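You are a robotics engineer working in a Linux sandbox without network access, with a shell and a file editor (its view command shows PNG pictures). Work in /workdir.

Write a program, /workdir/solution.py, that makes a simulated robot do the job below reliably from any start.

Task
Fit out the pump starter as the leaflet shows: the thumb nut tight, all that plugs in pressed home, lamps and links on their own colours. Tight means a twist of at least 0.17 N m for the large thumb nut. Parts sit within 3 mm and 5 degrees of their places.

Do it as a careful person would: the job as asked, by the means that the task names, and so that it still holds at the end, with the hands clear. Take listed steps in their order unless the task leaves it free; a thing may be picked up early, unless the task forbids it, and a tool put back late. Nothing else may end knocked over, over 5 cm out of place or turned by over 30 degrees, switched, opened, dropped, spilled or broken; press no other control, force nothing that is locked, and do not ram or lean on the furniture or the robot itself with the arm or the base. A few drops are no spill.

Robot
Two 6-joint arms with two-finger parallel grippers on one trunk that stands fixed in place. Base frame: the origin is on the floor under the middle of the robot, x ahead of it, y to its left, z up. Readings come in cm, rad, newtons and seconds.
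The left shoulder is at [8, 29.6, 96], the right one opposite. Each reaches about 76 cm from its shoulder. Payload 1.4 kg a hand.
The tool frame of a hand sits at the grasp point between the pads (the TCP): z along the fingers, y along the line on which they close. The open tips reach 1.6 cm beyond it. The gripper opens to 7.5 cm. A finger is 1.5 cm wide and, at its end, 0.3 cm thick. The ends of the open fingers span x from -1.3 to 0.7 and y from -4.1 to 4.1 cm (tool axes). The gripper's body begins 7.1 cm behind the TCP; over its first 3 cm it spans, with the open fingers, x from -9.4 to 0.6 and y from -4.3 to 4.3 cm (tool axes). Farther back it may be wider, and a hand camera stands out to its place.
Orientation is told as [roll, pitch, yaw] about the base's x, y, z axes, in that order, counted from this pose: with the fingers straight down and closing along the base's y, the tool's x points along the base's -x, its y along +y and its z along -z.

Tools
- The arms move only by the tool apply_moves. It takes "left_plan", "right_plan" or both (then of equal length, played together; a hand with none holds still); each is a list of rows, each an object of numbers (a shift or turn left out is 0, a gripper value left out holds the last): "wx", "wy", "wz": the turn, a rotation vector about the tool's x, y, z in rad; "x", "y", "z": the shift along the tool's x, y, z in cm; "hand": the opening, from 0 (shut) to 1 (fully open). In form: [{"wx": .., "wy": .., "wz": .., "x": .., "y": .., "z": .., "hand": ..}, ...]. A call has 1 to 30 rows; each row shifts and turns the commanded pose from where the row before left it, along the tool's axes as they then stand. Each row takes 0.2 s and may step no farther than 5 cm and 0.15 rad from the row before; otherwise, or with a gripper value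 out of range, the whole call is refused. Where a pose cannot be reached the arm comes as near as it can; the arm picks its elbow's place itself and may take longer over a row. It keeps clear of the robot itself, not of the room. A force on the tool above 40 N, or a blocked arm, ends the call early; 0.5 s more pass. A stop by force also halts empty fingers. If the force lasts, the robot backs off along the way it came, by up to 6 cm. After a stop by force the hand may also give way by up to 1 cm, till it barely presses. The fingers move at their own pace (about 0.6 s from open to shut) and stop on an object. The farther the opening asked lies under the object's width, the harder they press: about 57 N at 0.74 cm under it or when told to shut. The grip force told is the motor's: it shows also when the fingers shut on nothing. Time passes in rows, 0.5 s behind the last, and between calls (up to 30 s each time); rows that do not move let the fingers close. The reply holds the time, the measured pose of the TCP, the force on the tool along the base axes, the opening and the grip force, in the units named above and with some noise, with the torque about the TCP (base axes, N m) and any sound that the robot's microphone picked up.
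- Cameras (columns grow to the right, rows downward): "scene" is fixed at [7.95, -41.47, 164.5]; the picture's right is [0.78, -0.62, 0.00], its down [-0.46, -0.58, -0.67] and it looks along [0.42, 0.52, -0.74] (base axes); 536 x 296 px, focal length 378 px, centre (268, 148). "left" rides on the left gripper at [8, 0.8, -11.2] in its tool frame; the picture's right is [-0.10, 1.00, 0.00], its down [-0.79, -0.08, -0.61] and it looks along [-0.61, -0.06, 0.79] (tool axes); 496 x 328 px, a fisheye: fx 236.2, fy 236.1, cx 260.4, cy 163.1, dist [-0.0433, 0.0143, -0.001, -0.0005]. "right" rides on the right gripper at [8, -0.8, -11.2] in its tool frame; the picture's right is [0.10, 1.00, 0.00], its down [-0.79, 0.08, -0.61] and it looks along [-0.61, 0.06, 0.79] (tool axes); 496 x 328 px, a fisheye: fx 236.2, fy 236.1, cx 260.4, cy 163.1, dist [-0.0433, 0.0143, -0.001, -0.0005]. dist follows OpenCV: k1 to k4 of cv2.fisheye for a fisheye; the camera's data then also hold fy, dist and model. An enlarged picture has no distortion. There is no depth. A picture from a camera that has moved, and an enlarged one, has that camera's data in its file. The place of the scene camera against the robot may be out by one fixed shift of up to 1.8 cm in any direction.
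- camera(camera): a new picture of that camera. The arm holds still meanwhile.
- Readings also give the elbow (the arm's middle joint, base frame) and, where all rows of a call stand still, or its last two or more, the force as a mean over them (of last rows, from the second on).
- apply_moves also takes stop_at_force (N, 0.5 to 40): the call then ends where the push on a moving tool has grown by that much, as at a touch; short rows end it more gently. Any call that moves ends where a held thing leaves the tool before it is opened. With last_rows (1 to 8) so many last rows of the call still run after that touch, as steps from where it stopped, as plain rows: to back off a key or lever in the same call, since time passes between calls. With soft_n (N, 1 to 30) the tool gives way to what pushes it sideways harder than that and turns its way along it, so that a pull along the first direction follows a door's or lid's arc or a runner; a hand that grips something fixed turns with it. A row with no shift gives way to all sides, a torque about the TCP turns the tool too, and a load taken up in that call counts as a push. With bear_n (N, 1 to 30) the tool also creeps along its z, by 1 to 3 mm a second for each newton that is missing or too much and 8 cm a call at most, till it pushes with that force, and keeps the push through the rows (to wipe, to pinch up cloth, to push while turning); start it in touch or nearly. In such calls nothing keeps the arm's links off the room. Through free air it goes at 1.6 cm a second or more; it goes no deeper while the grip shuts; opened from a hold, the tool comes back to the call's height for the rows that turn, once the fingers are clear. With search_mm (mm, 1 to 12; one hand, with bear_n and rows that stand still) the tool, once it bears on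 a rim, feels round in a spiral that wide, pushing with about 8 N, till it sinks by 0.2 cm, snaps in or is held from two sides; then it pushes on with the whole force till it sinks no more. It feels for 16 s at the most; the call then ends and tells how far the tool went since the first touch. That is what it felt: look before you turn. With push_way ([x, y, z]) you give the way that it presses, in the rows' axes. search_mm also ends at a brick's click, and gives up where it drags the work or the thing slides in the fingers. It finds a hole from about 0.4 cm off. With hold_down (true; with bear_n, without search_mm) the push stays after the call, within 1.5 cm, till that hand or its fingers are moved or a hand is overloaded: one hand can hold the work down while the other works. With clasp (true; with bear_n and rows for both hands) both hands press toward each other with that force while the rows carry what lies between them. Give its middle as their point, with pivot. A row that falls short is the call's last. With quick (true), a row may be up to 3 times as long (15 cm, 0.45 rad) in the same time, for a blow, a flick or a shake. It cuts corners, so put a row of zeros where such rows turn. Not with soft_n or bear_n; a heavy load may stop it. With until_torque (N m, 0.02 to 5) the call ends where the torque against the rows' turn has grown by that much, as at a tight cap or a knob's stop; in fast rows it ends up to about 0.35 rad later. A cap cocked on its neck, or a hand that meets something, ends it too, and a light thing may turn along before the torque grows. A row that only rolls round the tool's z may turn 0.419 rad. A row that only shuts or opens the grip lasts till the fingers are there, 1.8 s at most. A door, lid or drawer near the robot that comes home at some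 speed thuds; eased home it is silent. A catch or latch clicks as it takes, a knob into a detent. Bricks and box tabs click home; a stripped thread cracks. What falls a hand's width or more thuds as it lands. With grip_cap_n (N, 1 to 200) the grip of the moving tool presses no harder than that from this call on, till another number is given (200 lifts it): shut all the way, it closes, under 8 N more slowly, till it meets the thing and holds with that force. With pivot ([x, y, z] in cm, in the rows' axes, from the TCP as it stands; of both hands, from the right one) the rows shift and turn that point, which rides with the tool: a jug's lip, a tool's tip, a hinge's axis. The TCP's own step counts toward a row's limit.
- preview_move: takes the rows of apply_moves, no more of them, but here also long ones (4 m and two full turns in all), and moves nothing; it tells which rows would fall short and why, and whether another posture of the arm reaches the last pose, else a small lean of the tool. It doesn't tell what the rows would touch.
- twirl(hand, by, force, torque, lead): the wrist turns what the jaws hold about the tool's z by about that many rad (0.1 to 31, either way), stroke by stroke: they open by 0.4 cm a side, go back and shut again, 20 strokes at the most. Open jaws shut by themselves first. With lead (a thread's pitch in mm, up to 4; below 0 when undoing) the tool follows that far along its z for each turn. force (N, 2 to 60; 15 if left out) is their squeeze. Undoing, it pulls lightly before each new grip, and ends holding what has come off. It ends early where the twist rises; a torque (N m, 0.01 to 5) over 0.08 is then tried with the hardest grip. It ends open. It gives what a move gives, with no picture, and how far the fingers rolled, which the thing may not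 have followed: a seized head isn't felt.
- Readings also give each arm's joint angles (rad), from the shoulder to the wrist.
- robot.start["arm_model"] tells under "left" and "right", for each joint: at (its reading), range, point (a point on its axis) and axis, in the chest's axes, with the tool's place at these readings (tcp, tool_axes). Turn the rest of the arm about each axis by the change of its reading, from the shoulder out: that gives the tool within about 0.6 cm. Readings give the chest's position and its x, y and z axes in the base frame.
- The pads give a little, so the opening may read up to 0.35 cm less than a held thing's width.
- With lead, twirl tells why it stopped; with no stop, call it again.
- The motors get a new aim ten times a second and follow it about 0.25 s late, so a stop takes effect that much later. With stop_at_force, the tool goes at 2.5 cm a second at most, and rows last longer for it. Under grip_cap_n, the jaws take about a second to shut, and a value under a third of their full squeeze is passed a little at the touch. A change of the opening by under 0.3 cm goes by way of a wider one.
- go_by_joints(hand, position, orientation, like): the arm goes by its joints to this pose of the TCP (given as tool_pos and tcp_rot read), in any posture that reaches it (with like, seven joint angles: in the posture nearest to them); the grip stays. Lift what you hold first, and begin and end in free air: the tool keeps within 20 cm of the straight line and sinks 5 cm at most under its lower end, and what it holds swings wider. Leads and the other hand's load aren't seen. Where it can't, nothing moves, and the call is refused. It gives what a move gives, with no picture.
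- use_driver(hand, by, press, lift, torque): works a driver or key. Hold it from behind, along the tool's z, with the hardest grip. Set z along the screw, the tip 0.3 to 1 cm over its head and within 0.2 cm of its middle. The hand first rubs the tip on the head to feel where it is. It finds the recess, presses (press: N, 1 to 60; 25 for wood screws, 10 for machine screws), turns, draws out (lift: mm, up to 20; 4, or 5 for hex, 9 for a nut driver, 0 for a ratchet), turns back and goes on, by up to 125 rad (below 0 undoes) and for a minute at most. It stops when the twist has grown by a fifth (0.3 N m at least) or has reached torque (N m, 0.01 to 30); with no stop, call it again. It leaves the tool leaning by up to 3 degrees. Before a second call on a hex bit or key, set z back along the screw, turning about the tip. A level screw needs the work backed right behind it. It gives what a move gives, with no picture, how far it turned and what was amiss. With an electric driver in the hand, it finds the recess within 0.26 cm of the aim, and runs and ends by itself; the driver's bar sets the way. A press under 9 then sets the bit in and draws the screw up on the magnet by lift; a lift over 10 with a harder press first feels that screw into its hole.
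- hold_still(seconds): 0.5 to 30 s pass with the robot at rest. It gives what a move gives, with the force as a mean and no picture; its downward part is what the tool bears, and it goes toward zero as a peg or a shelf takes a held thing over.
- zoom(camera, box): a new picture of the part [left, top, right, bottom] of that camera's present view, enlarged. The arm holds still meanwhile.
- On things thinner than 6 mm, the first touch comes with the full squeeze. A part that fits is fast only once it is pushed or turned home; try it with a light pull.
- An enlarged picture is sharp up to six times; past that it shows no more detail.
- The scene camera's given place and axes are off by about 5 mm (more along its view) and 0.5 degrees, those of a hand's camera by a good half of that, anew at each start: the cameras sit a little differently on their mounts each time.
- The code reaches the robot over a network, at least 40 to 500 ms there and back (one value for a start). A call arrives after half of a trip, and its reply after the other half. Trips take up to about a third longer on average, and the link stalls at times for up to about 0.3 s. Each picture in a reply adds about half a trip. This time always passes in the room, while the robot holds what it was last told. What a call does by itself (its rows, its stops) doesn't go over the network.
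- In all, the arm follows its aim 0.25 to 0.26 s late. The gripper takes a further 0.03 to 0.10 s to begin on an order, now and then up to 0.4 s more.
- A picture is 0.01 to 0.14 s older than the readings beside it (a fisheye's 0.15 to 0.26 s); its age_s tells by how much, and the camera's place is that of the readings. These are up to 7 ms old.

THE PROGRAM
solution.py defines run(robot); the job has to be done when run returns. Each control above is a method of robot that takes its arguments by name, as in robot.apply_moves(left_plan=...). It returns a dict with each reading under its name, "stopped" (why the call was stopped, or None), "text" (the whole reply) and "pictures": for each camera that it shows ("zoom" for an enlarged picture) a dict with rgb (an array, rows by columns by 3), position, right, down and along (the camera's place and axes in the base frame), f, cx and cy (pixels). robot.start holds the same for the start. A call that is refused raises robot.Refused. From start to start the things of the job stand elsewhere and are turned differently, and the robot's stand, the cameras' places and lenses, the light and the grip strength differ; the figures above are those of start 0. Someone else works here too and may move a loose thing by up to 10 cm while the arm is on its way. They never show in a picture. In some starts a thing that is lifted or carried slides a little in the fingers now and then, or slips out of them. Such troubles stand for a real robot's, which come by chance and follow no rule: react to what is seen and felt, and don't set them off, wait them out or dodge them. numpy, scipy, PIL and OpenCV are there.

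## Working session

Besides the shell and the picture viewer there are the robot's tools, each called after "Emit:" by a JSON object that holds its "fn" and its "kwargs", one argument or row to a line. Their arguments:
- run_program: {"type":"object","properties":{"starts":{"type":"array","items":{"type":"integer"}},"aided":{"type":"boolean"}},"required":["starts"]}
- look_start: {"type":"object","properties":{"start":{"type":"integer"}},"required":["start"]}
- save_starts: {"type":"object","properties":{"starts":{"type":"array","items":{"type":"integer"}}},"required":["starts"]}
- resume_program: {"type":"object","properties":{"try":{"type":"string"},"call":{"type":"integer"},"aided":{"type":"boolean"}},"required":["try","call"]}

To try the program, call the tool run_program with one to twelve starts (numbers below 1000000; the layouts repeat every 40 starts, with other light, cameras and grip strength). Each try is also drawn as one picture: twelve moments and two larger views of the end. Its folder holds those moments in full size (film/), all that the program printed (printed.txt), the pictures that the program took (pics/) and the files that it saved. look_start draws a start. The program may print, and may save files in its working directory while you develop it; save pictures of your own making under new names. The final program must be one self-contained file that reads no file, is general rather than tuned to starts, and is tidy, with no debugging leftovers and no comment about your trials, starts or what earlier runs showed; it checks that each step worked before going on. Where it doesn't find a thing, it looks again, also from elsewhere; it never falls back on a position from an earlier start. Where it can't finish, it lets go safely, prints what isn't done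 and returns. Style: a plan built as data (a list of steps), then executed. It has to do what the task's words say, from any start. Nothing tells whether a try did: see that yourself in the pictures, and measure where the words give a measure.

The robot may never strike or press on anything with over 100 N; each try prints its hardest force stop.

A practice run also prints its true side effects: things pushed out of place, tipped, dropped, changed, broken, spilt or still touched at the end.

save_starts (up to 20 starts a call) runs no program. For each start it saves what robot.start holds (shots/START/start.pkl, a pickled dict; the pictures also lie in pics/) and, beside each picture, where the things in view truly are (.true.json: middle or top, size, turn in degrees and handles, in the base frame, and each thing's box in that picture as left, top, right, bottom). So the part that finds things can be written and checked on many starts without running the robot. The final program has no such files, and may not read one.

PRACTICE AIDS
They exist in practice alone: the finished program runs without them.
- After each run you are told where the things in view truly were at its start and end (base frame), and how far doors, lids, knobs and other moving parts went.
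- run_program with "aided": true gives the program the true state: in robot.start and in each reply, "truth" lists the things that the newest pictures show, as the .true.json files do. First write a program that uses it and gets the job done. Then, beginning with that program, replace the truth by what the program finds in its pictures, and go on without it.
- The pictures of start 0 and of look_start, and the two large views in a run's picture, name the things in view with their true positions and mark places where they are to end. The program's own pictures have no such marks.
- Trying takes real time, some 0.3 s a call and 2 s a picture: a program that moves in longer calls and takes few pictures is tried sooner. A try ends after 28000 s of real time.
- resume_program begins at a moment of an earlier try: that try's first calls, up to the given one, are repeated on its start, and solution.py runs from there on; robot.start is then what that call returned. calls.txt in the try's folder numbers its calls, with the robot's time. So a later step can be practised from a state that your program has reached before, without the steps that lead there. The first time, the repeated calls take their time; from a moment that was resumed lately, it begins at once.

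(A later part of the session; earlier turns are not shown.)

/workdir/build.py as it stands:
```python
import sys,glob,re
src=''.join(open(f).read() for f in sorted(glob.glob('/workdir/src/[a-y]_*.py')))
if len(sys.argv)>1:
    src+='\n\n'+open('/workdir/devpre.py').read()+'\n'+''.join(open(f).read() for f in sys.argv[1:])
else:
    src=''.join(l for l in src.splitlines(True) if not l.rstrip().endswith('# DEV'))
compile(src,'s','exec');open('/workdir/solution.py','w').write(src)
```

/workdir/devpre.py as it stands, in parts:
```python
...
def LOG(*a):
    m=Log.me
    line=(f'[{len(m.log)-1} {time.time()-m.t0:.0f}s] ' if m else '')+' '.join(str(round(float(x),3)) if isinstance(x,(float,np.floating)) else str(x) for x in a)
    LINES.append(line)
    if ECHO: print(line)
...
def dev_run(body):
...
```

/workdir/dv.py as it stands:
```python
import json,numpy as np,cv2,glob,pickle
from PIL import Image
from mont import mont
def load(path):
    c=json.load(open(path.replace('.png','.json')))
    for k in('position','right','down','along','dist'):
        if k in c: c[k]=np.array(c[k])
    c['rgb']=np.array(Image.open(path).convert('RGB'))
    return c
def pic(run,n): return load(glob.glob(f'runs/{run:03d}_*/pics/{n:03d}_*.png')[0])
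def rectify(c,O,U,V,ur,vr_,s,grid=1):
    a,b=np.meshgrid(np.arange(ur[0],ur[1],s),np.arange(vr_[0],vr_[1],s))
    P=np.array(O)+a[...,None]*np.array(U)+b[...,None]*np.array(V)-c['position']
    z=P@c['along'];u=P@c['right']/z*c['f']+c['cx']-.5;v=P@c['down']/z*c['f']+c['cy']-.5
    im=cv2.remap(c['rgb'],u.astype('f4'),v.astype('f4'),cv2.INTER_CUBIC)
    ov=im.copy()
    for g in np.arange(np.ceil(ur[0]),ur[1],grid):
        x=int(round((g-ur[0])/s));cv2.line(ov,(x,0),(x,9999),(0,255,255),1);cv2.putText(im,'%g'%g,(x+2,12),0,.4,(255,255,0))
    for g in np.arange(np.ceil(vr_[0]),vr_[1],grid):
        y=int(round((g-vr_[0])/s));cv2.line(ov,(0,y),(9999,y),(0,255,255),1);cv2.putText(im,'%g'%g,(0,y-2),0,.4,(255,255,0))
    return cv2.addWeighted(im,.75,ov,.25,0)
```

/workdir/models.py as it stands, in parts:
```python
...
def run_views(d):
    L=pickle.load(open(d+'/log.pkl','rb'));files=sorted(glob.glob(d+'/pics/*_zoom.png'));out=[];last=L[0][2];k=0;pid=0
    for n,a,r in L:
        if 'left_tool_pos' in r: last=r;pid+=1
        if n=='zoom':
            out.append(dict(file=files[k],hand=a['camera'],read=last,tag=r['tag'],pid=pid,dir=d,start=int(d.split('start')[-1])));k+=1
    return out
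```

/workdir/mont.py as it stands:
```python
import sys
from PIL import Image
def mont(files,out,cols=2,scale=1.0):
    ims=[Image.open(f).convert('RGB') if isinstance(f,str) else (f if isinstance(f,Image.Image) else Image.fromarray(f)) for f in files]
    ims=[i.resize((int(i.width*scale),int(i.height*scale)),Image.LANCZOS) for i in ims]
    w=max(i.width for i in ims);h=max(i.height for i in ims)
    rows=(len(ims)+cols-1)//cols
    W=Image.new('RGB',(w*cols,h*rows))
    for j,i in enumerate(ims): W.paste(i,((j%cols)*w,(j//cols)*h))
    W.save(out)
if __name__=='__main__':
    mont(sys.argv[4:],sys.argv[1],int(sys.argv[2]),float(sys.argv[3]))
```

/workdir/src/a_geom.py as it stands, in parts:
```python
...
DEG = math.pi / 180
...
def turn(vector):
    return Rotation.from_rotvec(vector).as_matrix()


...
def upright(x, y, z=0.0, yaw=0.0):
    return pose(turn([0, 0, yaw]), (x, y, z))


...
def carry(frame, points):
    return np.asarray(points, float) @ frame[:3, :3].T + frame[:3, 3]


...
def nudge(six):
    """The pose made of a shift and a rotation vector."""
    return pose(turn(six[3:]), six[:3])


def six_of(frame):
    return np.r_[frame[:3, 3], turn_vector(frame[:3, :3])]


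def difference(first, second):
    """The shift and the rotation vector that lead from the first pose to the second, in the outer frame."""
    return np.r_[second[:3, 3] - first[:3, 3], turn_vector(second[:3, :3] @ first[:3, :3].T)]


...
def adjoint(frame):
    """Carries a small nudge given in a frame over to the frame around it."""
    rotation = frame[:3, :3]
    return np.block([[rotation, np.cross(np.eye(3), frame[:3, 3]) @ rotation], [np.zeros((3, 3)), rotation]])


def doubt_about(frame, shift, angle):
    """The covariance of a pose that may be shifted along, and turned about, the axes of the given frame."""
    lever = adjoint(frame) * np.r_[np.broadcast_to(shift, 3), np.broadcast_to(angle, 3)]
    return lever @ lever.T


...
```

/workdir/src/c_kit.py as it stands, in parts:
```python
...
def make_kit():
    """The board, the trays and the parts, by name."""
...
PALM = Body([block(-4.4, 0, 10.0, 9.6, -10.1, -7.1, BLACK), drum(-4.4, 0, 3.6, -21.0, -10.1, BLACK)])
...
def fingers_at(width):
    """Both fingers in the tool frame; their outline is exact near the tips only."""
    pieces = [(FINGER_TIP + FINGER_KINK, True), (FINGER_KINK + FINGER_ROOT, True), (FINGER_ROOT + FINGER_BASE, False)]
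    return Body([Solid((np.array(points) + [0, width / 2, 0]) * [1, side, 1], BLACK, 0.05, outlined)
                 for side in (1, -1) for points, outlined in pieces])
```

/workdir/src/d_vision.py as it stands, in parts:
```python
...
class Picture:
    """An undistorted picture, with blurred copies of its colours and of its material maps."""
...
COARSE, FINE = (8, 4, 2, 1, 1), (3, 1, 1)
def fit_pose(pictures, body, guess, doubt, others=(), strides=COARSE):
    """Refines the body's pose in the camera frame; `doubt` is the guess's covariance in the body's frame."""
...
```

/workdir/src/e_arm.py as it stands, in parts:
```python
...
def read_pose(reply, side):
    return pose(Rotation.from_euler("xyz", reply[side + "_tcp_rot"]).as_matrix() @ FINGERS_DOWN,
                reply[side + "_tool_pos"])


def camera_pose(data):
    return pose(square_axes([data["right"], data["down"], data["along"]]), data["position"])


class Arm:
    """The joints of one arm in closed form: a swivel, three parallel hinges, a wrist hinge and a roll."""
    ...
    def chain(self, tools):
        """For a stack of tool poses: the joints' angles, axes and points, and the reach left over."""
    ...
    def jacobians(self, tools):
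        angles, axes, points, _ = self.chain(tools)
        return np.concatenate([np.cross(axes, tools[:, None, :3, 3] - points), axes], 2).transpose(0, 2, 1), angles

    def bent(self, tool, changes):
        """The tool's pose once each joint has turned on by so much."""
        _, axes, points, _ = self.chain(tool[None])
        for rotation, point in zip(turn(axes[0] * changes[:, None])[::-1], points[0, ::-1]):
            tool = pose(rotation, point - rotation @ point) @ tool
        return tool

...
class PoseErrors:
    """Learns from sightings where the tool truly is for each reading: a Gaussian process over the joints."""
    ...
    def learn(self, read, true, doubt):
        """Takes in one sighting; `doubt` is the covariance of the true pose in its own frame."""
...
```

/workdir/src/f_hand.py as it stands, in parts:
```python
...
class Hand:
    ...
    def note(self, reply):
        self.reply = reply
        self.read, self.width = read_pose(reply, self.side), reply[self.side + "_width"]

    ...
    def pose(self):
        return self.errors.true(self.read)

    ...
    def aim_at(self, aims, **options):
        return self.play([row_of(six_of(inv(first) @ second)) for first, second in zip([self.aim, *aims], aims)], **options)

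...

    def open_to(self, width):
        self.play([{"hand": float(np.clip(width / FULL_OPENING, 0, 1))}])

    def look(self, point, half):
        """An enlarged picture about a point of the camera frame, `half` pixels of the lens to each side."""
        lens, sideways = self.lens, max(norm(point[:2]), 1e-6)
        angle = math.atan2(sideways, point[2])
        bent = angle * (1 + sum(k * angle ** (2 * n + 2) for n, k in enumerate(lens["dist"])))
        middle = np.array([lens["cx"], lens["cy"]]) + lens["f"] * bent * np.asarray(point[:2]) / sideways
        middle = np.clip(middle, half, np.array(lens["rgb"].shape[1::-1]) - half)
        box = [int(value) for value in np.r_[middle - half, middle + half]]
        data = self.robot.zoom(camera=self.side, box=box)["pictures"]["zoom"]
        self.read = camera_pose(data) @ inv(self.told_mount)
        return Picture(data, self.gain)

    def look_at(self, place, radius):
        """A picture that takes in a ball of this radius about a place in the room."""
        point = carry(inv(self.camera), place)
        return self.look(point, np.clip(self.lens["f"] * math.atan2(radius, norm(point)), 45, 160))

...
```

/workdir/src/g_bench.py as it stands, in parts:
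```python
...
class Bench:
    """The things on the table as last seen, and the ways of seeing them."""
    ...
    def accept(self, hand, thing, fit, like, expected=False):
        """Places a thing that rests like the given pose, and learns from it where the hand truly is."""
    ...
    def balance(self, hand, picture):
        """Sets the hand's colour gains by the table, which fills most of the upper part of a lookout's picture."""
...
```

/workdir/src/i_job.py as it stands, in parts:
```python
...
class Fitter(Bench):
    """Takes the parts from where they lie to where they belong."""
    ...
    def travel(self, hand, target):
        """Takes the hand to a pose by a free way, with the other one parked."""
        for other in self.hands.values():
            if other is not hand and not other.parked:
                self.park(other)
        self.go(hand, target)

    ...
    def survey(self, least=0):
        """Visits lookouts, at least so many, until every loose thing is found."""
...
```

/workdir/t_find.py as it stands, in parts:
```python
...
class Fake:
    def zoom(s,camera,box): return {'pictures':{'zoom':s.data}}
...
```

View /workdir/v/a.png

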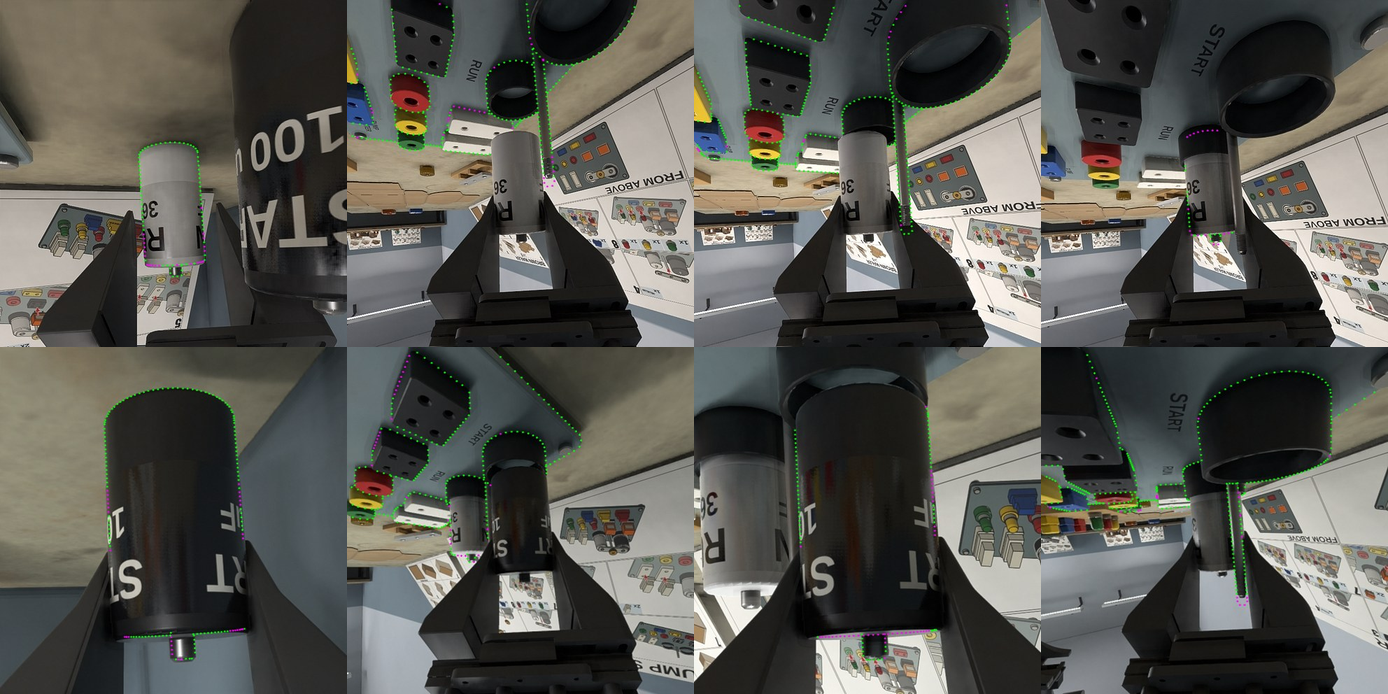

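```bash
cd /workdir; cat V.py; cat > t_log.py <<'E'
import sys,pickle
from V import *
log=pickle.load(open(sys.argv[1]+'/log.pkl','rb')); side=sys.argv[2]
a,b=int(sys.argv[3]),int(sys.argv[4])
st=log[0][2]; told=inv(read_pose(st,side))@camera_pose(st['pictures'][side])
for i in range(a,min(b+1,len(log))):
    n,k,r=log[i]
    if n=='zoom':
        T=camera_pose(r['pictures']['zoom'])@inv(told); print(i,'zoom',r.get('clock'),six_of(T),r['pictures']['zoom'].get('age_s'))
    elif side+'_tool_pos' in r:
        print(i,n[:5],r['clock'],six_of(read_pose(r,side)),np.array(r[side+'_joint angles']),r[side+'_force'],len(k.get(side+'_plan',[])))
E
python t_log.py runs/011_start1 left 23 55
```

```text
import glob as _g
for _f in sorted(_g.glob('/workdir/src/[a-y]_*.py')): exec(compile(open(_f).read(),_f,'exec'))
exec(open('/workdir/devpre.py').read()); ECHO=True
from dv import *
23 apply 50.2 [ 25.93   29.45  101.02    0.013   2.985   0.058] [ 0.056 -0.243  0.     1.901  1.33   1.618  0.045] [-0.2, 0.0, 1.0] 0
24 apply 55.2 [68.15  25.82  84.92  -0.091  2.331  0.126] [0.113 0.977 0.    1.075 0.297 1.772 0.106] [-5.3, 1.2, -0.2] 20
25 apply 56.1 [68.16  25.82  84.93  -0.091  2.331  0.126] [0.113 0.977 0.    1.075 0.297 1.772 0.106] [-4.1, 0.0, 0.3] 1
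26 zoom None [68.055 25.787 84.906 -0.089  2.331  0.125] 0.223
27 apply 57.8 [68.36  25.77  85.07  -0.091  2.321  0.124] [0.113 0.977 0.    1.075 0.288 1.772 0.106] [-3.6, 0.6, 0.8] 1
28 apply 59.3 [68.51  26.45  81.92  -0.26   2.318  0.219] [0.129 1.063 0.    1.03  0.283 1.901 0.218] [-5.0, 0.3, 0.5] 4
29 apply 61.1 [68.5   26.42  78.78  -0.288  2.298  0.238] [0.134 1.112 0.    1.073 0.182 1.93  0.237] [1.3, 0.7, -0.2] 6
30 apply 62.0 [68.43  26.5   77.68  -0.287  2.304  0.235] [0.133 1.133 0.    1.075 0.164 1.925 0.237] [-0.4, -0.2, 0.6] 1
31 zoom None [68.331 26.448 77.656 -0.287  2.303  0.235] 0.207
32 apply 63.1 [68.81  26.49  77.78  -0.289  2.305  0.237] [0.133 1.15  0.    1.033 0.19  1.925 0.237] [-4.9, 1.4, 0.6] 1
33 apply 64.0 [69.1   26.55  78.18  -0.29   2.302  0.236] [0.131 1.154 0.    1.012 0.204 1.925 0.236] [-3.8, 1.3, 1.2] 1
34 apply 65.6 [69.14  26.5   78.22  -0.29   2.302  0.236] [0.131 1.157 0.    1.005 0.209 1.927 0.236] [-3.9, 1.3, 1.2] 1
35 apply 66.5 [69.14  26.5   78.25  -0.29   2.302  0.236] [0.131 1.155 0.    1.005 0.209 1.927 0.236] [-2.3, 0.5, -1.1] 1
36 apply 67.4 [69.1   26.56  78.3   -0.291  2.305  0.238] [0.131 1.155 0.    1.004 0.215 1.925 0.237] [-0.5, 0.5, -1.2] 1
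37 apply 68.3 [69.06  26.39  78.33  -0.287  2.307  0.238] [0.134 1.155 0.    1.    0.22  1.927 0.236] [3.6, -1.6, -2.7] 1
38 apply 69.2 [69.05  26.46  78.43  -0.289  2.307  0.237] [0.133 1.152 0.    1.005 0.218 1.925 0.237] [5.0, -0.8, -2.0] 1
39 apply 71.3 [68.98  26.51  80.93  -0.289  2.31   0.24 ] [0.133 1.108 0.    0.983 0.288 1.925 0.236] [5.7, -1.1, -2.6] 7
40 zoom None [68.865 26.438 80.807 -0.286  2.311  0.239] 0.224
41 apply 76.8 [64.61   9.35  82.99   1.267  2.041 -0.535] [ 0.229  1.215  0.     0.649  0.691  0.983 -0.7  ] [4.4, 0.6, 0.6] 21
42 zoom None [64.628  9.459 83.118  1.267  2.035 -0.533] 0.231
43 apply 78.6 [65.14   8.96  81.6    1.272  2.017 -0.553] [ 0.227  1.269  0.     0.606  0.67   0.962 -0.705] [-0.4, -0.1, -0.3] 3
44 apply 79.7 [65.31   9.02  81.46   1.268  2.01  -0.55 ] [ 0.225  1.272  0.     0.609  0.656  0.96  -0.705] [-5.6, 1.7, 1.6] 1
45 apply 80.7 [65.37   8.93  81.47   1.268  2.003 -0.553] [ 0.225  1.272  0.     0.609  0.649  0.955 -0.703] [2.8, -0.2, 2.4] 1
46 zoom None [65.243  9.142 81.406  1.268  2.004 -0.555] 0.224
47 zoom None [65.226  9.119 81.399  1.269  2.004 -0.556] 0.199
48 apply 82.3 [65.12   9.17  79.79   1.271  2.053 -0.582] [ 0.222  1.398  0.     0.401  0.787  0.953 -0.707] [0.2, -1.1, -0.4] 1
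49 apply 83.6 [66.17   9.64  80.69   1.261  2.029 -0.536] [ 0.216  1.391  0.     0.391  0.766  0.972 -0.709] [2.0, -1.2, 1.3] 2
50 apply 84.5 [66.71   9.5   81.5    1.263  2.    -0.52 ] [ 0.216  1.398  0.     0.358  0.766  0.97  -0.714] [5.4, -1.2, 1.1] 1
51 apply 85.8 [66.69   9.36  81.86   1.269  1.985 -0.517] [ 0.218  1.349  0.     0.449  0.712  0.969 -0.717] [-2.1, -0.8, 1.4] 3
52 apply 87.0 [66.27   9.51  81.19   1.271  2.011 -0.529] [ 0.216  1.368  0.     0.424  0.745  0.969 -0.717] [4.4, -1.4, 5.1] 3
53 apply 88.8 [65.64   9.61  78.7    1.284  2.055 -0.539] [ 0.22   1.445  0.     0.344  0.796  0.979 -0.724] [2.4, -1.4, 7.9] 4
54 apply 90.8 [65.48   9.54  78.     1.291  2.055 -0.554] [ 0.22   1.471  0.     0.316  0.808  0.97  -0.728] [1.4, -0.6, -2.0] 7
55 zoom None [65.775  9.556 78.608  1.289  2.035 -0.543] 0.207
```

```bash
cd /workdir; ls runs/011_start1/pics | head -50 | tr '\n' ' '; cat runs/011_start1/pics/*046*.json 2>/dev/null | head -c 600; cat dv.py | head -40; sed -n 28,60p runs/011_start1/calls.txt | cut -c1-200
```

```text
000_left.json 000_left.png 000_right.json 000_right.png 000_scene.json 000_scene.png 004_zoom.json 004_zoom.png 007_zoom.json 007_zoom.png 009_zoom.json 009_zoom.png 014_zoom.json 014_zoom.png 017_zoom.json 017_zoom.png 019_zoom.json 019_zoom.png 023_zoom.json 023_zoom.png 027_zoom.json 027_zoom.png 033_zoom.json 033_zoom.png 039_zoom.json 039_zoom.png 049_zoom.json 049_zoom.png 052_zoom.json 052_zoom.png 056_zoom.json 056_zoom.png 057_zoom.json 057_zoom.png 067_zoom.json 067_zoom.png import json,numpy as np,cv2,glob,pickle
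from PIL import Image
from mont import mont
def load(path):
    c=json.load(open(path.replace('.png','.json')))
    for k in('position','right','down','along','dist'):
        if k in c: c[k]=np.array(c[k])
    c['rgb']=np.array(Image.open(path).convert('RGB'))
    return c
def pic(run,n): return load(glob.glob(f'runs/{run:03d}_*/pics/{n:03d}_*.png')[0])
def rectify(c,O,U,V,ur,vr_,s,grid=1):
    a,b=np.meshgrid(np.arange(ur[0],ur[1],s),np.arange(vr_[0],vr_[1],s))
    P=np.array(O)+a[...,None]*np.array(U)+b[...,None]*np.array(V)-c['position']
    z=P@c['along'];u=P@c['right']/z*c['f']+c['cx']-.5;v=P@c['down']/z*c['f']+c['cy']-.5
    im=cv2.remap(c['rgb'],u.astype('f4'),v.astype('f4'),cv2.INTER_CUBIC)
    ov=im.copy()
    for g in np.arange(np.ceil(ur[0]),ur[1],grid):
        x=int(round((g-ur[0])/s));cv2.line(ov,(x,0),(x,9999),(0,255,255),1);cv2.putText(im,'%g'%g,(x+2,12),0,.4,(255,255,0))
    for g in np.arange(np.ceil(vr_[0]),vr_[1],grid):
        y=int(round((g-vr_[0])/s));cv2.line(ov,(0,y),(9999,y),(0,255,255),1);cv2.putText(im,'%g'%g,(0,y-2),0,.4,(255,255,0))
    return cv2.addWeighted(im,.75,ov,.25,0)
28 59.3 s apply_moves
29 61.1 s apply_moves
30 62.0 s apply_moves
31 62.1 s zoom
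32 63.1 s apply_moves
33 64.0 s apply_moves
34 65.6 s apply_moves
35 66.5 s apply_moves
36 67.4 s apply_moves
37 68.3 s apply_moves
38 69.2 s apply_moves
39 71.3 s apply_moves
40 71.4 s zoom
41 76.8 s apply_moves
42 77.0 s zoom
43 78.6 s apply_moves
44 79.7 s apply_moves
45 80.7 s apply_moves
46 80.9 s zoom
47 81.3 s zoom
48 82.3 s apply_moves
49 83.6 s apply_moves
50 84.5 s apply_moves
51 85.8 s apply_moves
52 87.0 s apply_moves
53 88.8 s apply_moves
54 90.8 s apply_moves
55 91.0 s zoom
```

```bash
cd /workdir; cat > t_err.py <<'E'
import sys,pickle,glob
from V import *
run=sys.argv[1]; side=sys.argv[2]
log=pickle.load(open(run+'/log.pkl','rb'))
files=sorted(glob.glob(run+'/pics/*_zoom.png')); calls=[i for i,l in enumerate(log) if l[0]=='zoom']
st=dict(log[0][2]); arm=Arm(st,side)
told=inv(read_pose(st,side))@camera_pose(st['pictures'][side])
mount=told@nudge(np.array(eval([l for l in open(run+'/lines.txt') if 'mount '+side in l][-1].split('[')[-1].replace(']','').strip().replace('  ',' ').replace('  ',' ').replace(' ',','))))
kit=make_kit(); B=upright(60.47,8.01,74)
E=PoseErrors(arm); gain=None
for f,i in zip(files,calls):
    if log[i][1]['camera']!=side: continue
    d=load(f); read=camera_pose(d)@inv(told)
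    if np.ptp(log[i][1]['box'][::2])<100 and read[2,3]>100: continue
    pc=Picture(d,gain if gain is not None else 1.0)
    if gain is None:
        if np.ptp(log[i][1]['box'][::2])<230: continue
        class H: pass
        h=H(); Bench.balance(None,h,pc); gain=h.gain
    w=[l[2][side+'_width'] for l in log[:i] if side+'_width' in l[2]][-1]
    others=[(fingers_at(w),inv(mount)),(PALM,inv(mount))]
    guess=inv(E.true(read)@mount)@B
    best=None
    for strides in ((16,12,8)+COARSE,COARSE,(32,24,16,12,8)+COARSE):
        fit=fit_pose([pc],kit['board'].body,guess,doubt_about(np.eye(4),2. if not E.sightings else 1,5*DEG),others,strides)
        if best is None or fit.quality>best.quality: best=fit
    fit=best
    if fit.quality<0.45 or fit.count<30: print(i,'-',fit.quality,fit.count); continue
    true=B@inv(mount@fit.pose); e=difference(read,true)
    J=arm.jacobians(read[None])[0][0]
    print(i,round(fit.quality,2),fit.count,'read',read[:3,3],'err',e)
    lever=adjoint(mount@fit.pose); E.learn(read,true,4*lever@fit.doubt@lever.T)
E
OMP_NUM_THREADS=1 python t_err.py runs/011_start1 left;OMP_NUM_THREADS=1 python t_err.py runs/011_start2 left
```

```text
8 0.92 183 read [ 33.791  20.069 107.522] err [-0.394 -0.88   0.601 -0.057 -0.056  0.093]
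19 0.94 156 read [ 37.589  26.319 107.723] err [-0.168 -0.54   0.641 -0.045 -0.07   0.097]
26 - 0.9285714285714286 26
31 - 0.0 0
40 - 0.0 0
42 0.84 223 read [64.628  9.459 83.118] err [-0.094  0.24   1.685 -0.049 -0.021  0.075]
46 0.86 278 read [65.243  9.142 81.406] err [-0.886  0.125  0.703 -0.043  0.008  0.067]
47 0.63 166 read [65.226  9.119 81.399] err [-0.855  0.096  0.663 -0.048  0.002  0.062]
55 0.87 294 read [65.775  9.556 78.608] err [-0.778  0.104  1.885 -0.05  -0.025  0.068]
8 0.91 181 read [ 33.704  19.846 107.632] err [-0.518 -0.859  0.529  0.006 -0.055 -0.013]
19 0.92 176 read [ 37.687  25.694 107.488] err [-0.347 -0.44   0.602  0.012 -0.055 -0.01 ]
26 0.82 47 read [65.319 32.216 85.542] err [-0.44  -0.135  0.994  0.023 -0.048 -0.006]
32 0.88 38 read [65.638 32.186 78.607] err [-0.666  0.185  0.784  0.005 -0.055 -0.001]
41 - 0.0 0
43 0.84 219 read [65.273 11.092 83.74 ] err [-0.296 -0.136  0.634  0.01  -0.058 -0.001]
54 0.83 227 read [65.189 10.254 81.923] err [-0.434 -0.109  0.478  0.011 -0.056 -0.001]
55 0.61 165 read [65.188 10.254 81.933] err [-0.397 -0.156  0.534  0.013 -0.051 -0.003]
71 0.85 254 read [65.232 10.373 80.133] err [-0.491 -0.292  0.521  0.013 -0.056 -0.001]
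74 0.79 225 read [65.264 10.435 83.908] err [-0.481 -0.309  0.377  0.009 -0.054 -0.003]
77 - 0.9444444444444444 17
82 - 0.0 0
96 - 0.0 0
98 0.78 190 read [64.742 16.787 83.533] err [-0.268 -0.055  0.638  0.013 -0.053 -0.005]
102 0.79 190 read [65.182 16.222 81.886] err [-0.242 -0.017  0.662  0.013 -0.054 -0.003]
103 0.52 95 read [65.181 16.222 81.873] err [-0.279 -0.009  0.632  0.013 -0.057  0.   ]
```

```bash
cd /workdir; cat > t_off.py <<'E'
import sys,pickle
from V import *
for run in sys.argv[1:]:
    log=pickle.load(open(run+'/log.pkl','rb')); st=log[0][2]; print(run)
    told={s:inv(read_pose(st,s))@camera_pose(st['pictures'][s]) for s in('left','right')}
    print(six_of(told['left']),six_of(told['right']))
    for i,(n,k,r) in enumerate(log):
        if n=='zoom':
            s=k['camera']; prev=[l[2] for l in log[:i] if s+'_tool_pos' in l[2]][-1]
            T=camera_pose(r['pictures']['zoom'])@inv(told[s]); print(i,s,six_of(inv(read_pose(prev,s))@T),difference(read_pose(prev,s),T)[:3],len([l for l in log[:i] if l[0]!='zoom'][-1][1].get(s+'_plan',[])))
    print(r.keys() if n=='zoom' else '', [l[2] for l in log if l[0]=='zoom'][-1])
E
python t_off.py runs/011_start1 runs/011_start2 | cut -c1-900
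```

```text
runs/011_start1
[  8.004   0.866 -11.003  -0.497  -0.546   1.603] [  8.028  -0.815 -11.101  -0.535  -0.483   1.416]
4 left [ 0.067 -0.025 -0.046  0.001 -0.     0.001] [-0.079 -0.025  0.018] 1
6 left [ 0.074 -0.014 -0.053 -0.     0.     0.001] [-0.089 -0.014  0.022] 1
8 left [ 0.075 -0.011 -0.053  0.     0.     0.   ] [-0.089 -0.011  0.022] 1
12 right [ 0.022 -0.017  0.053  0.002 -0.001  0.001] [-0.    -0.016 -0.057] 1
14 right [ 0.028 -0.02   0.053  0.001  0.001  0.   ] [-0.006 -0.019 -0.06 ] 1
16 right [ 0.021 -0.016  0.046  0.001 -0.     0.   ] [-0.002 -0.015 -0.05 ] 1
19 left [ 0.035 -0.008 -0.037  0.001 -0.    -0.   ] [-0.041 -0.021  0.023] 7
22 right [ 0.005 -0.016  0.029  0.001  0.001  0.002] [ 0.008 -0.016 -0.029] 10
26 left [ 0.091 -0.023 -0.063  0.001 -0.     0.001] [-0.105 -0.033 -0.024] 1
31 left [ 0.091 -0.024 -0.066  0.    -0.001  0.001] [-0.099 -0.052 -0.024] 1
40 left [ 0.176 -0.046 -0.015  0.002  0.001  0.002] [-0.115 -0.072 -0.123] 7
42 left [-0.03   0.065 -0.153 -0.002 -0.004  0.004] [0.018 0.109 0.128] 21
46 left [ 0.212 -0.024 -0.141  0.002  0.001 -0.001] [-0.127  0.212 -0.064] 1
47 left [ 0.208 -0.049 -0.126  0.002  0.001 -0.001] [-0.144  0.189 -0.071] 1
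55 left [-0.512  0.264 -0.353 -0.011 -0.013  0.013] [0.295 0.016 0.608] 7
dict_keys(['stopped', 'text', '1.21 times; it has an f, cx and cy of its own', 'pictures']) {'stopped': None, 'text': '1.21 times; it has an f, cx and cy of its own', '1.21 times; it has an f, cx and cy of its own': '', 'pictures': {'zoom': {'position': array([60.79, 22.1 , 80.53]), 'right': array([0.928, 0.365, 0.073]), 'down': array([-0.026, -0.133,  0.991]), 'along': array([ 0.371, -0.921, -0.114]), 'f': 286.1, 'cx': 241.2, 'cy': 307.9, 'age_s': 0.207}}}
runs/011_start2
[  7.936   0.819 -11.006  -0.497  -0.548   1.601] [  8.044  -0.873 -11.212  -0.534  -0.485   1.415]
4 left [ 0.059 -0.025  0.015  0.001  0.001  0.001] [-0.05  -0.025 -0.035] 1
6 left [ 0.028 -0.029 -0.008 -0.001  0.001  0.   ] [-0.029 -0.029 -0.002] 1
8 left [ 0.037 -0.024 -0.005 -0.001  0.     0.001] [-0.036 -0.024 -0.008] 1
12 right [-0.047  0.002  0.005 -0.002  0.001  0.001] [0.045 0.002 0.013] 1
14 right [-0.012 -0.039 -0.002 -0.001  0.001  0.001] [ 0.011 -0.039  0.007] 1
16 right [-0.015 -0.031  0.007 -0.001  0.002  0.001] [ 0.016 -0.031 -0.001] 1
19 left [ 0.05  -0.055 -0.005  0.     0.001  0.001] [-0.033 -0.066 -0.012] 7
22 right [-0.077 -0.033  0.025 -0.001  0.001  0.   ] [ 0.075 -0.045  0.005] 10
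26 left [ 0.159  0.015  0.002 -0.001 -0.     0.001] [-0.101  0.036 -0.118] 1
32 left [ 0.131  0.002  0.003 -0.001  0.001  0.001] [-0.062  0.026 -0.113] 1
41 left [ 0.17  -0.01  -0.022  0.001  0.     0.002] [-0.105  0.03  -0.133] 6
43 left [ 0.282 -0.011 -0.049  0.001  0.002 -0.   ] [-0.087  0.162 -0.22 ] 19
54 left [ 0.196  0.062 -0.057 -0.     0.001  0.001] [-0.001  0.154 -0.147] 1
55 left [ 0.187  0.061 -0.062 -0.     0.001  0.001] [-0.002  0.154 -0.137] 1
71 left [ 0.159  0.002 -0.029  0.001  0.001  0.001] [-0.038  0.093 -0.127] 9
74 left [ 0.124  0.013 -0.082  0.     0.001  0.001] [-0.036  0.125 -0.072] 5
77 left [ 0.111 -0.015  0.016 -0.001  0.     0.   ] [-0.068 -0.026 -0.087] 1
82 left [ 0.101 -0.026  0.018 -0.001  0.001  0.001] [-0.051 -0.045 -0.081] 6
96 left [ 0.125 -0.053  0.037  0.001 -0.001  0.001] [-0.047 -0.072 -0.112] 7
98 left [ 0.127  0.057 -0.019 -0.     0.001  0.001] [-0.048  0.107 -0.077] 11
102 left [ 0.167  0.047 -0.008  0.     0.001  0.   ] [-0.068  0.112 -0.114] 1
103 left [0.176 0.047 0.001 0.    0.002 0.   ] [-0.069  0.112 -0.127] 1
dict_keys(['stopped', 'text', '2.81 times; it has an f, cx and cy of its own', 'pictures']) {'stopped': None, 'text': '2.81 times; it has an f, cx and cy of its own', '2.81 times; it has an f, cx and cy of its own': '', 'pictures': {'zoom': {'position': array([55.5, 25.5, 84.1]), 'right': array([0.692, 0.721, 0.023]), 'down': array([ 0.08 , -0.108,  0.991]), 'along': array([ 0.717, -0.684, -0.132]), 'f': 663.3, 'cx': 256.3, 'cy': 366.6, 'age_s': 0.19}}}
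```

```bash
cd /workdir; ls runs/011_start1/film; cat runs/011_start1/printed.txt | tail -20 | cut -c1-400; python - <<'E'
import pickle,numpy as np
np.set_printoptions(suppress=True,precision=3,linewidth=200)
log=pickle.load(open('runs/011_start1/log.pkl','rb'))
for r in log[41][1]['left_plan']: print(np.array(list(r.values())))
for i in (43,44,45,48,49,50): print(i,[np.array(list(r.values())) for r in log[i][1]['left_plan']])
print(log[41][2]['text'])
E
```

```text
00_0s.png
01_6s.png
02_24s.png
03_39s.png
04_44s.png
05_50s.png
06_55s.png
07_61s.png
08_66s.png
09_82s.png
10_89s.png
11_91s.png
      ~~~~^^^
  File "solution.py", line 1578, in body
    f.plug(hand,part,place,12 if 'cap' in name else 24)
    ~~~~~~^^^^^^^^^^^^^^^^^^^^^^^^^^^^^^^^^^^^^^^^^^^^^
  File "solution.py", line 1518, in plug
    self.sight(hand, part)
    ~~~~~~~~~~^^^^^^^^^^^^
  File "solution.py", line 1438, in sight
    self.inspect_grip(hand, part, 0.2, 4 * DEG, None if closely else picture)
    ~~~~~~~~~~~~~~~~~^^^^^^^^^^^^^^^^^^^^^^^^^^^^^^^^^^^^^^^^^^^^^^^^^^^^^^^^
  File "solution.py", line 1430, in inspect_grip
    raise Trouble("it is not in the fingers")
<run_path>.Trouble: it is not in the fingers

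[-0.233  0.64  -2.303 -0.    -0.     0.   ]
[-0.125  0.636 -2.259 -0.     0.002  0.001]
[-0.123  0.634 -2.253 -0.     0.002  0.001]
[ 0.11  -0.001  0.034 -0.     0.002  0.001]
[ 0.537 -1.16  -0.511  0.089 -0.003  0.076]
[ 0.44  -1.246 -0.409  0.089 -0.003  0.076]
[ 0.337 -1.313 -0.3    0.089 -0.003  0.076]
[ 0.23  -1.363 -0.185  0.089 -0.003  0.075]
[ 0.121 -1.393 -0.067  0.09  -0.003  0.075]
[ 0.01  -1.404  0.054  0.09  -0.003  0.075]
[-0.099 -1.395  0.174  0.09  -0.003  0.075]
[-0.207 -1.367  0.294  0.09  -0.003  0.075]
[-0.311 -1.32   0.41   0.09  -0.003  0.075]
[-0.411 -1.254  0.521  0.09  -0.003  0.075]
[-0.505 -1.172  0.626  0.091 -0.003  0.075]
[-0.592 -1.072  0.723  0.091 -0.003  0.075]
[ 0.086 -0.046  0.061  0.001  0.001 -0.001]
[ 0.04   1.162  1.6    0.001  0.001 -0.001]
[ 0.032  1.173  1.602  0.001  0.001 -0.001]
[ 0.017  1.192  1.608  0.001  0.001 -0.001]
[ 0.086 -0.045  0.062  0.001  0.001 -0.001]
43 [array([ 0.446,  0.101,  0.542,  0.004, -0.002, -0.001]), array([ 0.447,  0.104,  0.541,  0.004, -0.002, -0.001]), array([ 0.448,  0.106,  0.539,  0.004, -0.002, -0.001])]
44 [array([ 0.718,  0.09 ,  0.231,  0.   ,  0.008, -0.008])]
45 [array([ 0.607, -0.056,  0.136,  0.004,  0.012, -0.009])]
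48 [array([-0.055,  0.687,  0.084, -0.003,  0.01 , -0.006])]
49 [array([-0.578,  0.386, -0.432, -0.014, -0.009,  0.011]), array([-0.578,  0.398, -0.421, -0.014, -0.009,  0.011])]
50 [array([-0.356,  0.085, -0.246, -0.004, -0.004,  0.004])]
clock: 76.8
left_tool_pos: [64.61, 9.35, 82.99]
left_tcp_rot: [0.005, -0.805, -1.113]
left_force: [4.4, 0.6, 0.6]
left_torque: [0.04, 0.1, 0.02]
left_width: 3.38
left_grip_force: 50.9
left_joint angles: [0.229, 1.215, 0.0, 0.649, 0.691, 0.983, -0.7]
left_elbow: [31.87, 24.12, 105.24]
right_tool_pos: [31.49, -31.08, 101.54]
right_tcp_rot: [-0.016, -0.225, 0.084]
right_force: [1.4, 0.4, 0.5]
right_torque: [-0.03, -0.01, -0.03]
right_width: 7.45
right_grip_force: 0.0
right_joint angles: [-0.03, -0.096, 0.0, 1.761, 1.251, 1.56, -0.112]
right_elbow: [5.44, -30.05, 122.15]
left joints allow a turn about the tool's z of: [1.222, -0.349]
chest position: [-0.0, -0.0, 96.01]
chest axes: [[1.0, 0.0, 0.0], [0.0, 1.0, 0.0], [0.0, 0.0, 1.0]]
```

View /workdir/runs/011_start1/film.png

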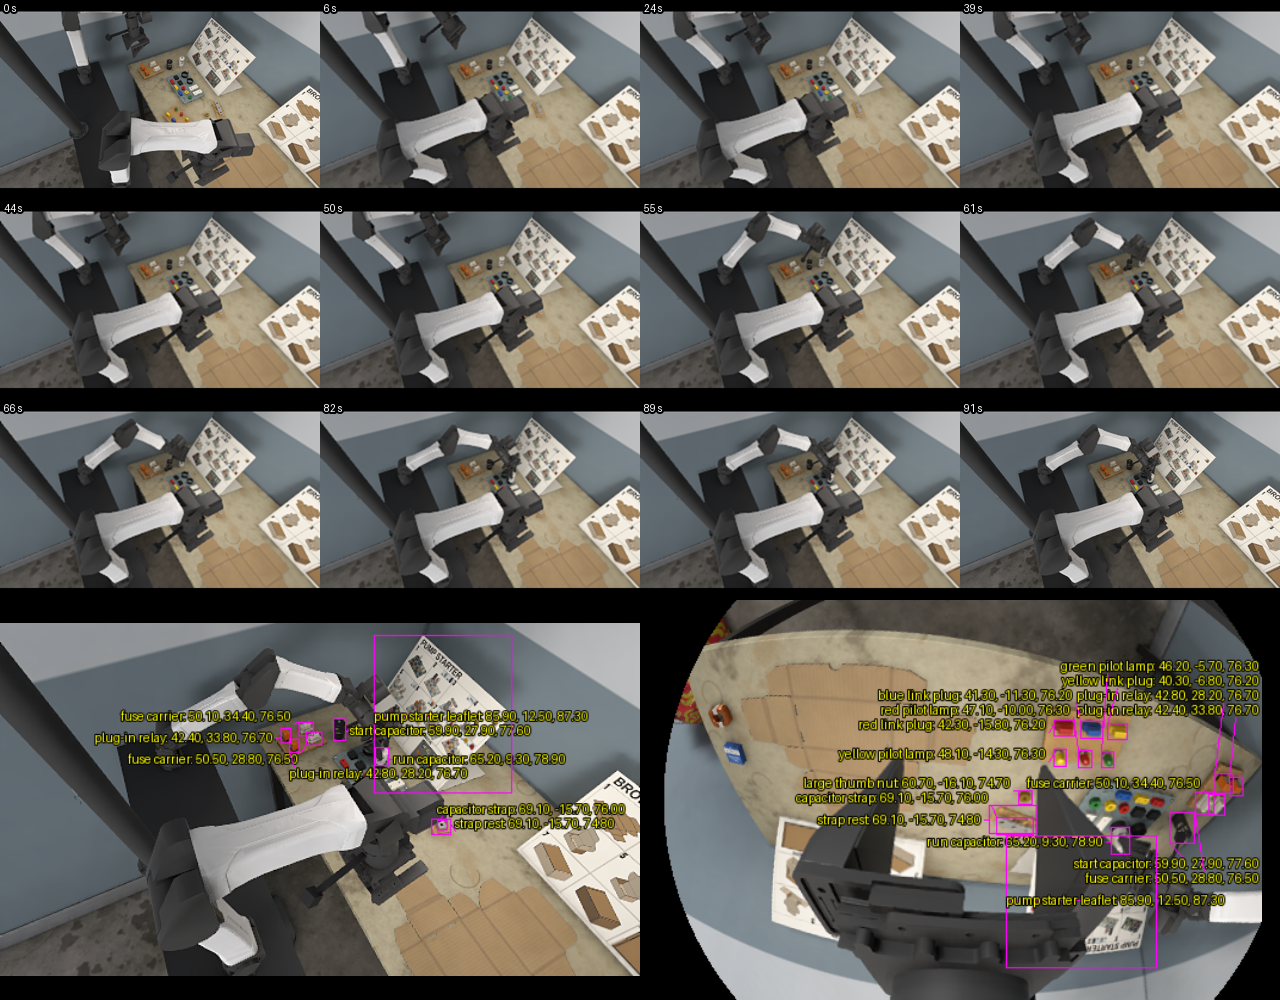

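```bash
cd /workdir; python - <<'E'
s=open('src/f_hand.py').read()
s=s.replace('''        data = self.robot.zoom(camera=self.side, box=box)["pictures"]["zoom"]
        self.read = camera_pose(data) @ inv(self.told_mount)
        return Picture(data, self.gain)
''','''        for _ in range(3):
            data = self.robot.zoom(camera=self.side, box=box)["pictures"]["zoom"]
            if norm(camera_pose(data)[:3, 3] - carry(self.read, self.told_mount[:3, 3])) < 0.35:
                break
            self.rest()
        return Picture(data, self.gain)
''')
s=s.replace('''    def open_to(self, width):''','''    def rest(self):
        self.note(self.robot.hold_still(seconds=0.5))

    def open_to(self, width):''')
open('src/f_hand.py','w').write(s)
E
cat > x2.py <<'E'
def body(r):
    f=Fitter(r); f.survey(1); h=f.hands['left']
    f.travel(h,pose(turn([1.267,2.041,-0.535]),(63.0,11,90)))
    B=f.board.local.copy()
    def see(tag):
        h.rest()
        pc=h.look_at(carry(B,(2,-2,2)),9)
        fit=max((f.fit(h,[pc],f.board,B,1.5,3*DEG,s) for s in (COARSE,(16,12,8)+COARSE)),key=lambda x:x.quality)
        true=B@inv(h.mount@fit.pose); e=difference(h.read,true)
        LOG(tag,round(fit.quality,2),'err',e,'q',np.array(h.reply['left_joint angles']),'aim-q',h.arm.chain(h.aim[None])[0][0]-h.arm.chain(h.read[None])[0][0],h.force)
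        if tag=='first': f.accept(h,f.board,fit,B,True)
    see('first')
    for j,d in ((2,0.08),(1,0.05),(3,0.1),(0,0.05)):
        for s in (1,-1,-1,1):
            c=np.zeros(6); c[j]=s*d*0.5
            a=h.arm.bent(h.aim,c); h.aim_at([a,h.arm.bent(a,c)]); see(f'j{j} {s:+d}')
run=dev_run(body)
E
python build.py x2.py
```

```text
(no output)
```

Emit:
{"fn": "run_program", "kwargs": {
  "starts": [1,2,3]
}}

```text
start 1: the program ran to its end; ended at 95 s after 68 calls; force stops 0; side effects: none; picture: runs/012_start1/film.png
truly, at the start (base frame, cm): start capacitor middle [59.9, 27.9, 77.6], turned -93.0 degrees; run capacitor middle [69.0, 26.8, 77.6], turned -87.0 degrees; capacitor strap middle [69.1, -15.7, 76.0], turned -108.0 degrees; fuse carrier middle [50.1, 34.4, 76.5], turned -86.0 degrees; plug-in relay middle [42.4, 33.8, 76.7], turned -86.0 degrees; fuse carrier middle [50.5, 28.8, 76.5], turned -86.0 degrees; plug-in relay middle [42.8, 28.2, 76.7], turned -86.0 degrees; red pilot lamp middle [47.1, -10.0, 76.3], turned -77.0 degrees; red link plug middle [42.3, -15.8, 76.2], turned -77.0 degrees; yellow pilot lamp middle [48.1, -14.3, 76.3], turned -77.0 degrees; yellow link plug middle [40.3, -6.8, 76.2], turned -77.0 degrees; green pilot lamp middle [46.2, -5.7, 76.3], turned -77.0 degrees; blue link plug middle [41.3, -11.3, 76.2], turned -77.0 degrees; large thumb nut middle [60.7, -16.1, 74.7], turned -85.0 degrees; brown mailer left front ear middle [41.8, -39.5, 74.1], turned to -0.0 degrees (shut 90.0, open 0.0); fuse block middle [46.7, 31.3, 74.7], turned -86.0 degrees
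truly, at the end (base frame, cm): start capacitor middle [59.9, 27.9, 77.6], turned -93.0 degrees; run capacitor middle [69.0, 26.8, 77.6], turned -87.0 degrees; capacitor strap middle [69.1, -15.7, 76.0], turned -108.0 degrees; fuse carrier middle [50.1, 34.4, 76.5], turned -86.0 degrees; plug-in relay middle [42.4, 33.8, 76.7], turned -86.0 degrees; fuse carrier middle [50.5, 28.8, 76.5], turned -86.0 degrees; plug-in relay middle [42.8, 28.2, 76.7], turned -86.0 degrees; red pilot lamp middle [47.1, -10.0, 76.3], turned -77.0 degrees; red link plug middle [42.3, -15.8, 76.2], turned -77.0 degrees; yellow pilot lamp middle [48.1, -14.3, 76.3], turned -77.0 degrees; yellow link plug middle [40.3, -6.8, 76.2], turned -77.0 degrees; green pilot lamp middle [46.2, -5.7, 76.3], turned -77.0 degrees; blue link plug middle [41.3, -11.3, 76.2], turned -77.0 degrees; large thumb nut middle [60.7, -16.1, 74.7], turned -85.0 degrees; pump starter leaflet middle [85.9, 12.5, 87.3], turned -94.0 degrees; fuse block middle [46.7, 31.3, 74.7], turned -86.0 degrees
truly, parts that move: brown mailer left front ear turns from 90 (shut) to 0 (open) degrees: -0 at the start, -0 to -0 on the way, -0 at the end; brown mailer left inner wall turns from 90 (shut) to 0 (open) degrees: 0 at the start, 0 to 0 on the way, 0 at the end

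start 2: the program ran to its end; ended at 93 s after 68 calls; force stops 0; side effects: none; picture: runs/012_start2/film.png
truly, at the start (base frame, cm): start capacitor middle [58.1, 38.5, 77.6], turned -73.0 degrees; run capacitor middle [65.7, 31.8, 77.6], turned -104.0 degrees; capacitor strap middle [66.7, -9.9, 76.0], turned -115.0 degrees; fuse carrier middle [50.7, 29.8, 76.5], turned -55.0 degrees; plug-in relay middle [44.3, 25.4, 76.7], turned -55.0 degrees; fuse carrier middle [53.9, 25.2, 76.5], turned -55.0 degrees; plug-in relay middle [47.5, 20.8, 76.7], turned -55.0 degrees; red pilot lamp middle [52.7, -15.4, 76.3], turned -86.0 degrees; red link plug middle [47.1, -20.4, 76.2], turned -86.0 degrees; yellow pilot lamp middle [53.1, -19.8, 76.3], turned -86.0 degrees; yellow link plug middle [46.4, -11.3, 76.2], turned -86.0 degrees; green pilot lamp middle [52.4, -11.0, 76.3], turned -86.0 degrees; blue link plug middle [46.8, -15.9, 76.2], turned -86.0 degrees; large thumb nut middle [59.3, -8.6, 74.7], turned -105.0 degrees; fuse block middle [49.4, 25.5, 74.7], turned -55.0 degrees; lamp block middle [49.8, -15.6, 74.7], turned -86.0 degrees
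truly, at the end (base frame, cm): start capacitor middle [58.1, 38.5, 77.6], turned -73.0 degrees; run capacitor middle [65.7, 31.8, 77.6], turned -104.0 degrees; capacitor strap middle [66.7, -9.9, 76.0], turned -115.0 degrees; fuse carrier middle [50.7, 29.8, 76.5], turned -55.0 degrees; plug-in relay middle [44.3, 25.4, 76.7], turned -55.0 degrees; fuse carrier middle [53.9, 25.2, 76.5], turned -55.0 degrees; plug-in relay middle [47.5, 20.8, 76.7], turned -55.0 degrees; red pilot lamp middle [52.7, -15.4, 76.3], turned -86.0 degrees; red link plug middle [47.1, -20.4, 76.2], turned -86.0 degrees; yellow pilot lamp middle [53.1, -19.8, 76.3], turned -86.0 degrees; yellow link plug middle [46.4, -11.3, 76.2], turned -86.0 degrees; green pilot lamp middle [52.4, -11.0, 76.3], turned -86.0 degrees; blue link plug middle [46.8, -15.9, 76.2], turned -86.0 degrees; large thumb nut middle [59.3, -8.6, 74.7], turned -105.0 degrees; pump starter leaflet middle [85.8, 4.8, 87.3], turned -95.0 degrees; fuse block middle [49.4, 25.5, 74.7], turned -55.0 degrees
truly, parts that move: brown mailer left front ear turns from 90 (shut) to 0 (open) degrees: -0 at the start, -0 to -0 on the way, -0 at the end; brown mailer left inner wall turns from 90 (shut) to 0 (open) degrees: 0 at the start, 0 to 0 on the way, 0 at the end

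start 3: the program ran to its end; ended at 80 s after 59 calls; force stops 0; side effects: none; picture: runs/012_start3/film.png
truly, at the start (base frame, cm): start capacitor middle [74.2, 30.3, 77.6], turned -57.0 degrees; run capacitor middle [64.5, 24.3, 77.6], turned -66.0 degrees; capacitor strap middle [65.2, -10.3, 76.0], turned -85.0 degrees; fuse carrier middle [49.0, 33.3, 76.5], turned -104.0 degrees; plug-in relay middle [41.4, 35.2, 76.7], turned -104.0 degrees; fuse carrier middle [47.6, 27.8, 76.5], turned -104.0 degrees; plug-in relay middle [40.0, 29.8, 76.7], turned -104.0 degrees; red pilot lamp middle [51.0, -11.2, 76.3], turned -95.0 degrees; red link plug middle [44.7, -15.3, 76.2], turned -95.0 degrees; yellow pilot lamp middle [50.6, -15.6, 76.3], turned -95.0 degrees; yellow link plug middle [45.5, -6.1, 76.2], turned -95.0 degrees; green pilot lamp middle [51.4, -6.8, 76.3], turned -95.0 degrees; blue link plug middle [45.1, -10.7, 76.2], turned -95.0 degrees; large thumb nut middle [57.9, -14.5, 74.7], turned -52.0 degrees; brown mailer left front ear middle [41.8, -39.5, 74.1], turned to -0.0 degrees (shut 90.0, open 0.0); fuse block middle [44.8, 31.4, 74.7], turned -104.0 degrees
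truly, at the end (base frame, cm): start capacitor middle [74.2, 30.3, 77.6], turned -57.0 degrees; run capacitor middle [64.5, 24.3, 77.6], turned -66.0 degrees; capacitor strap middle [65.2, -10.3, 76.0], turned -85.0 degrees; fuse carrier middle [49.0, 33.3, 76.5], turned -104.0 degrees; plug-in relay middle [41.4, 35.2, 76.7], turned -104.0 degrees; fuse carrier middle [47.6, 27.8, 76.5], turned -104.0 degrees; plug-in relay middle [40.0, 29.8, 76.7], turned -104.0 degrees; red pilot lamp middle [51.0, -11.2, 76.3], turned -95.0 degrees; red link plug middle [44.7, -15.3, 76.2], turned -95.0 degrees; yellow pilot lamp middle [50.6, -15.6, 76.3], turned -95.0 degrees; yellow link plug middle [45.5, -6.1, 76.2], turned -95.0 degrees; green pilot lamp middle [51.4, -6.8, 76.3], turned -95.0 degrees; blue link plug middle [45.1, -10.7, 76.2], turned -95.0 degrees; large thumb nut middle [57.9, -14.5, 74.7], turned -52.0 degrees; pump starter leaflet middle [81.3, -2.0, 87.3], turned -92.0 degrees; strap rest middle [65.2, -10.3, 74.8], turned -85.0 degrees
truly, parts that move: brown mailer left front ear turns from 90 (shut) to 0 (open) degrees: -0 at the start, -0 to -0 on the way, -0 at the end; brown mailer left inner wall turns from 90 (shut) to 0 (open) degrees: 0 at the start, 0 to 0 on the way, 0 at the end
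```

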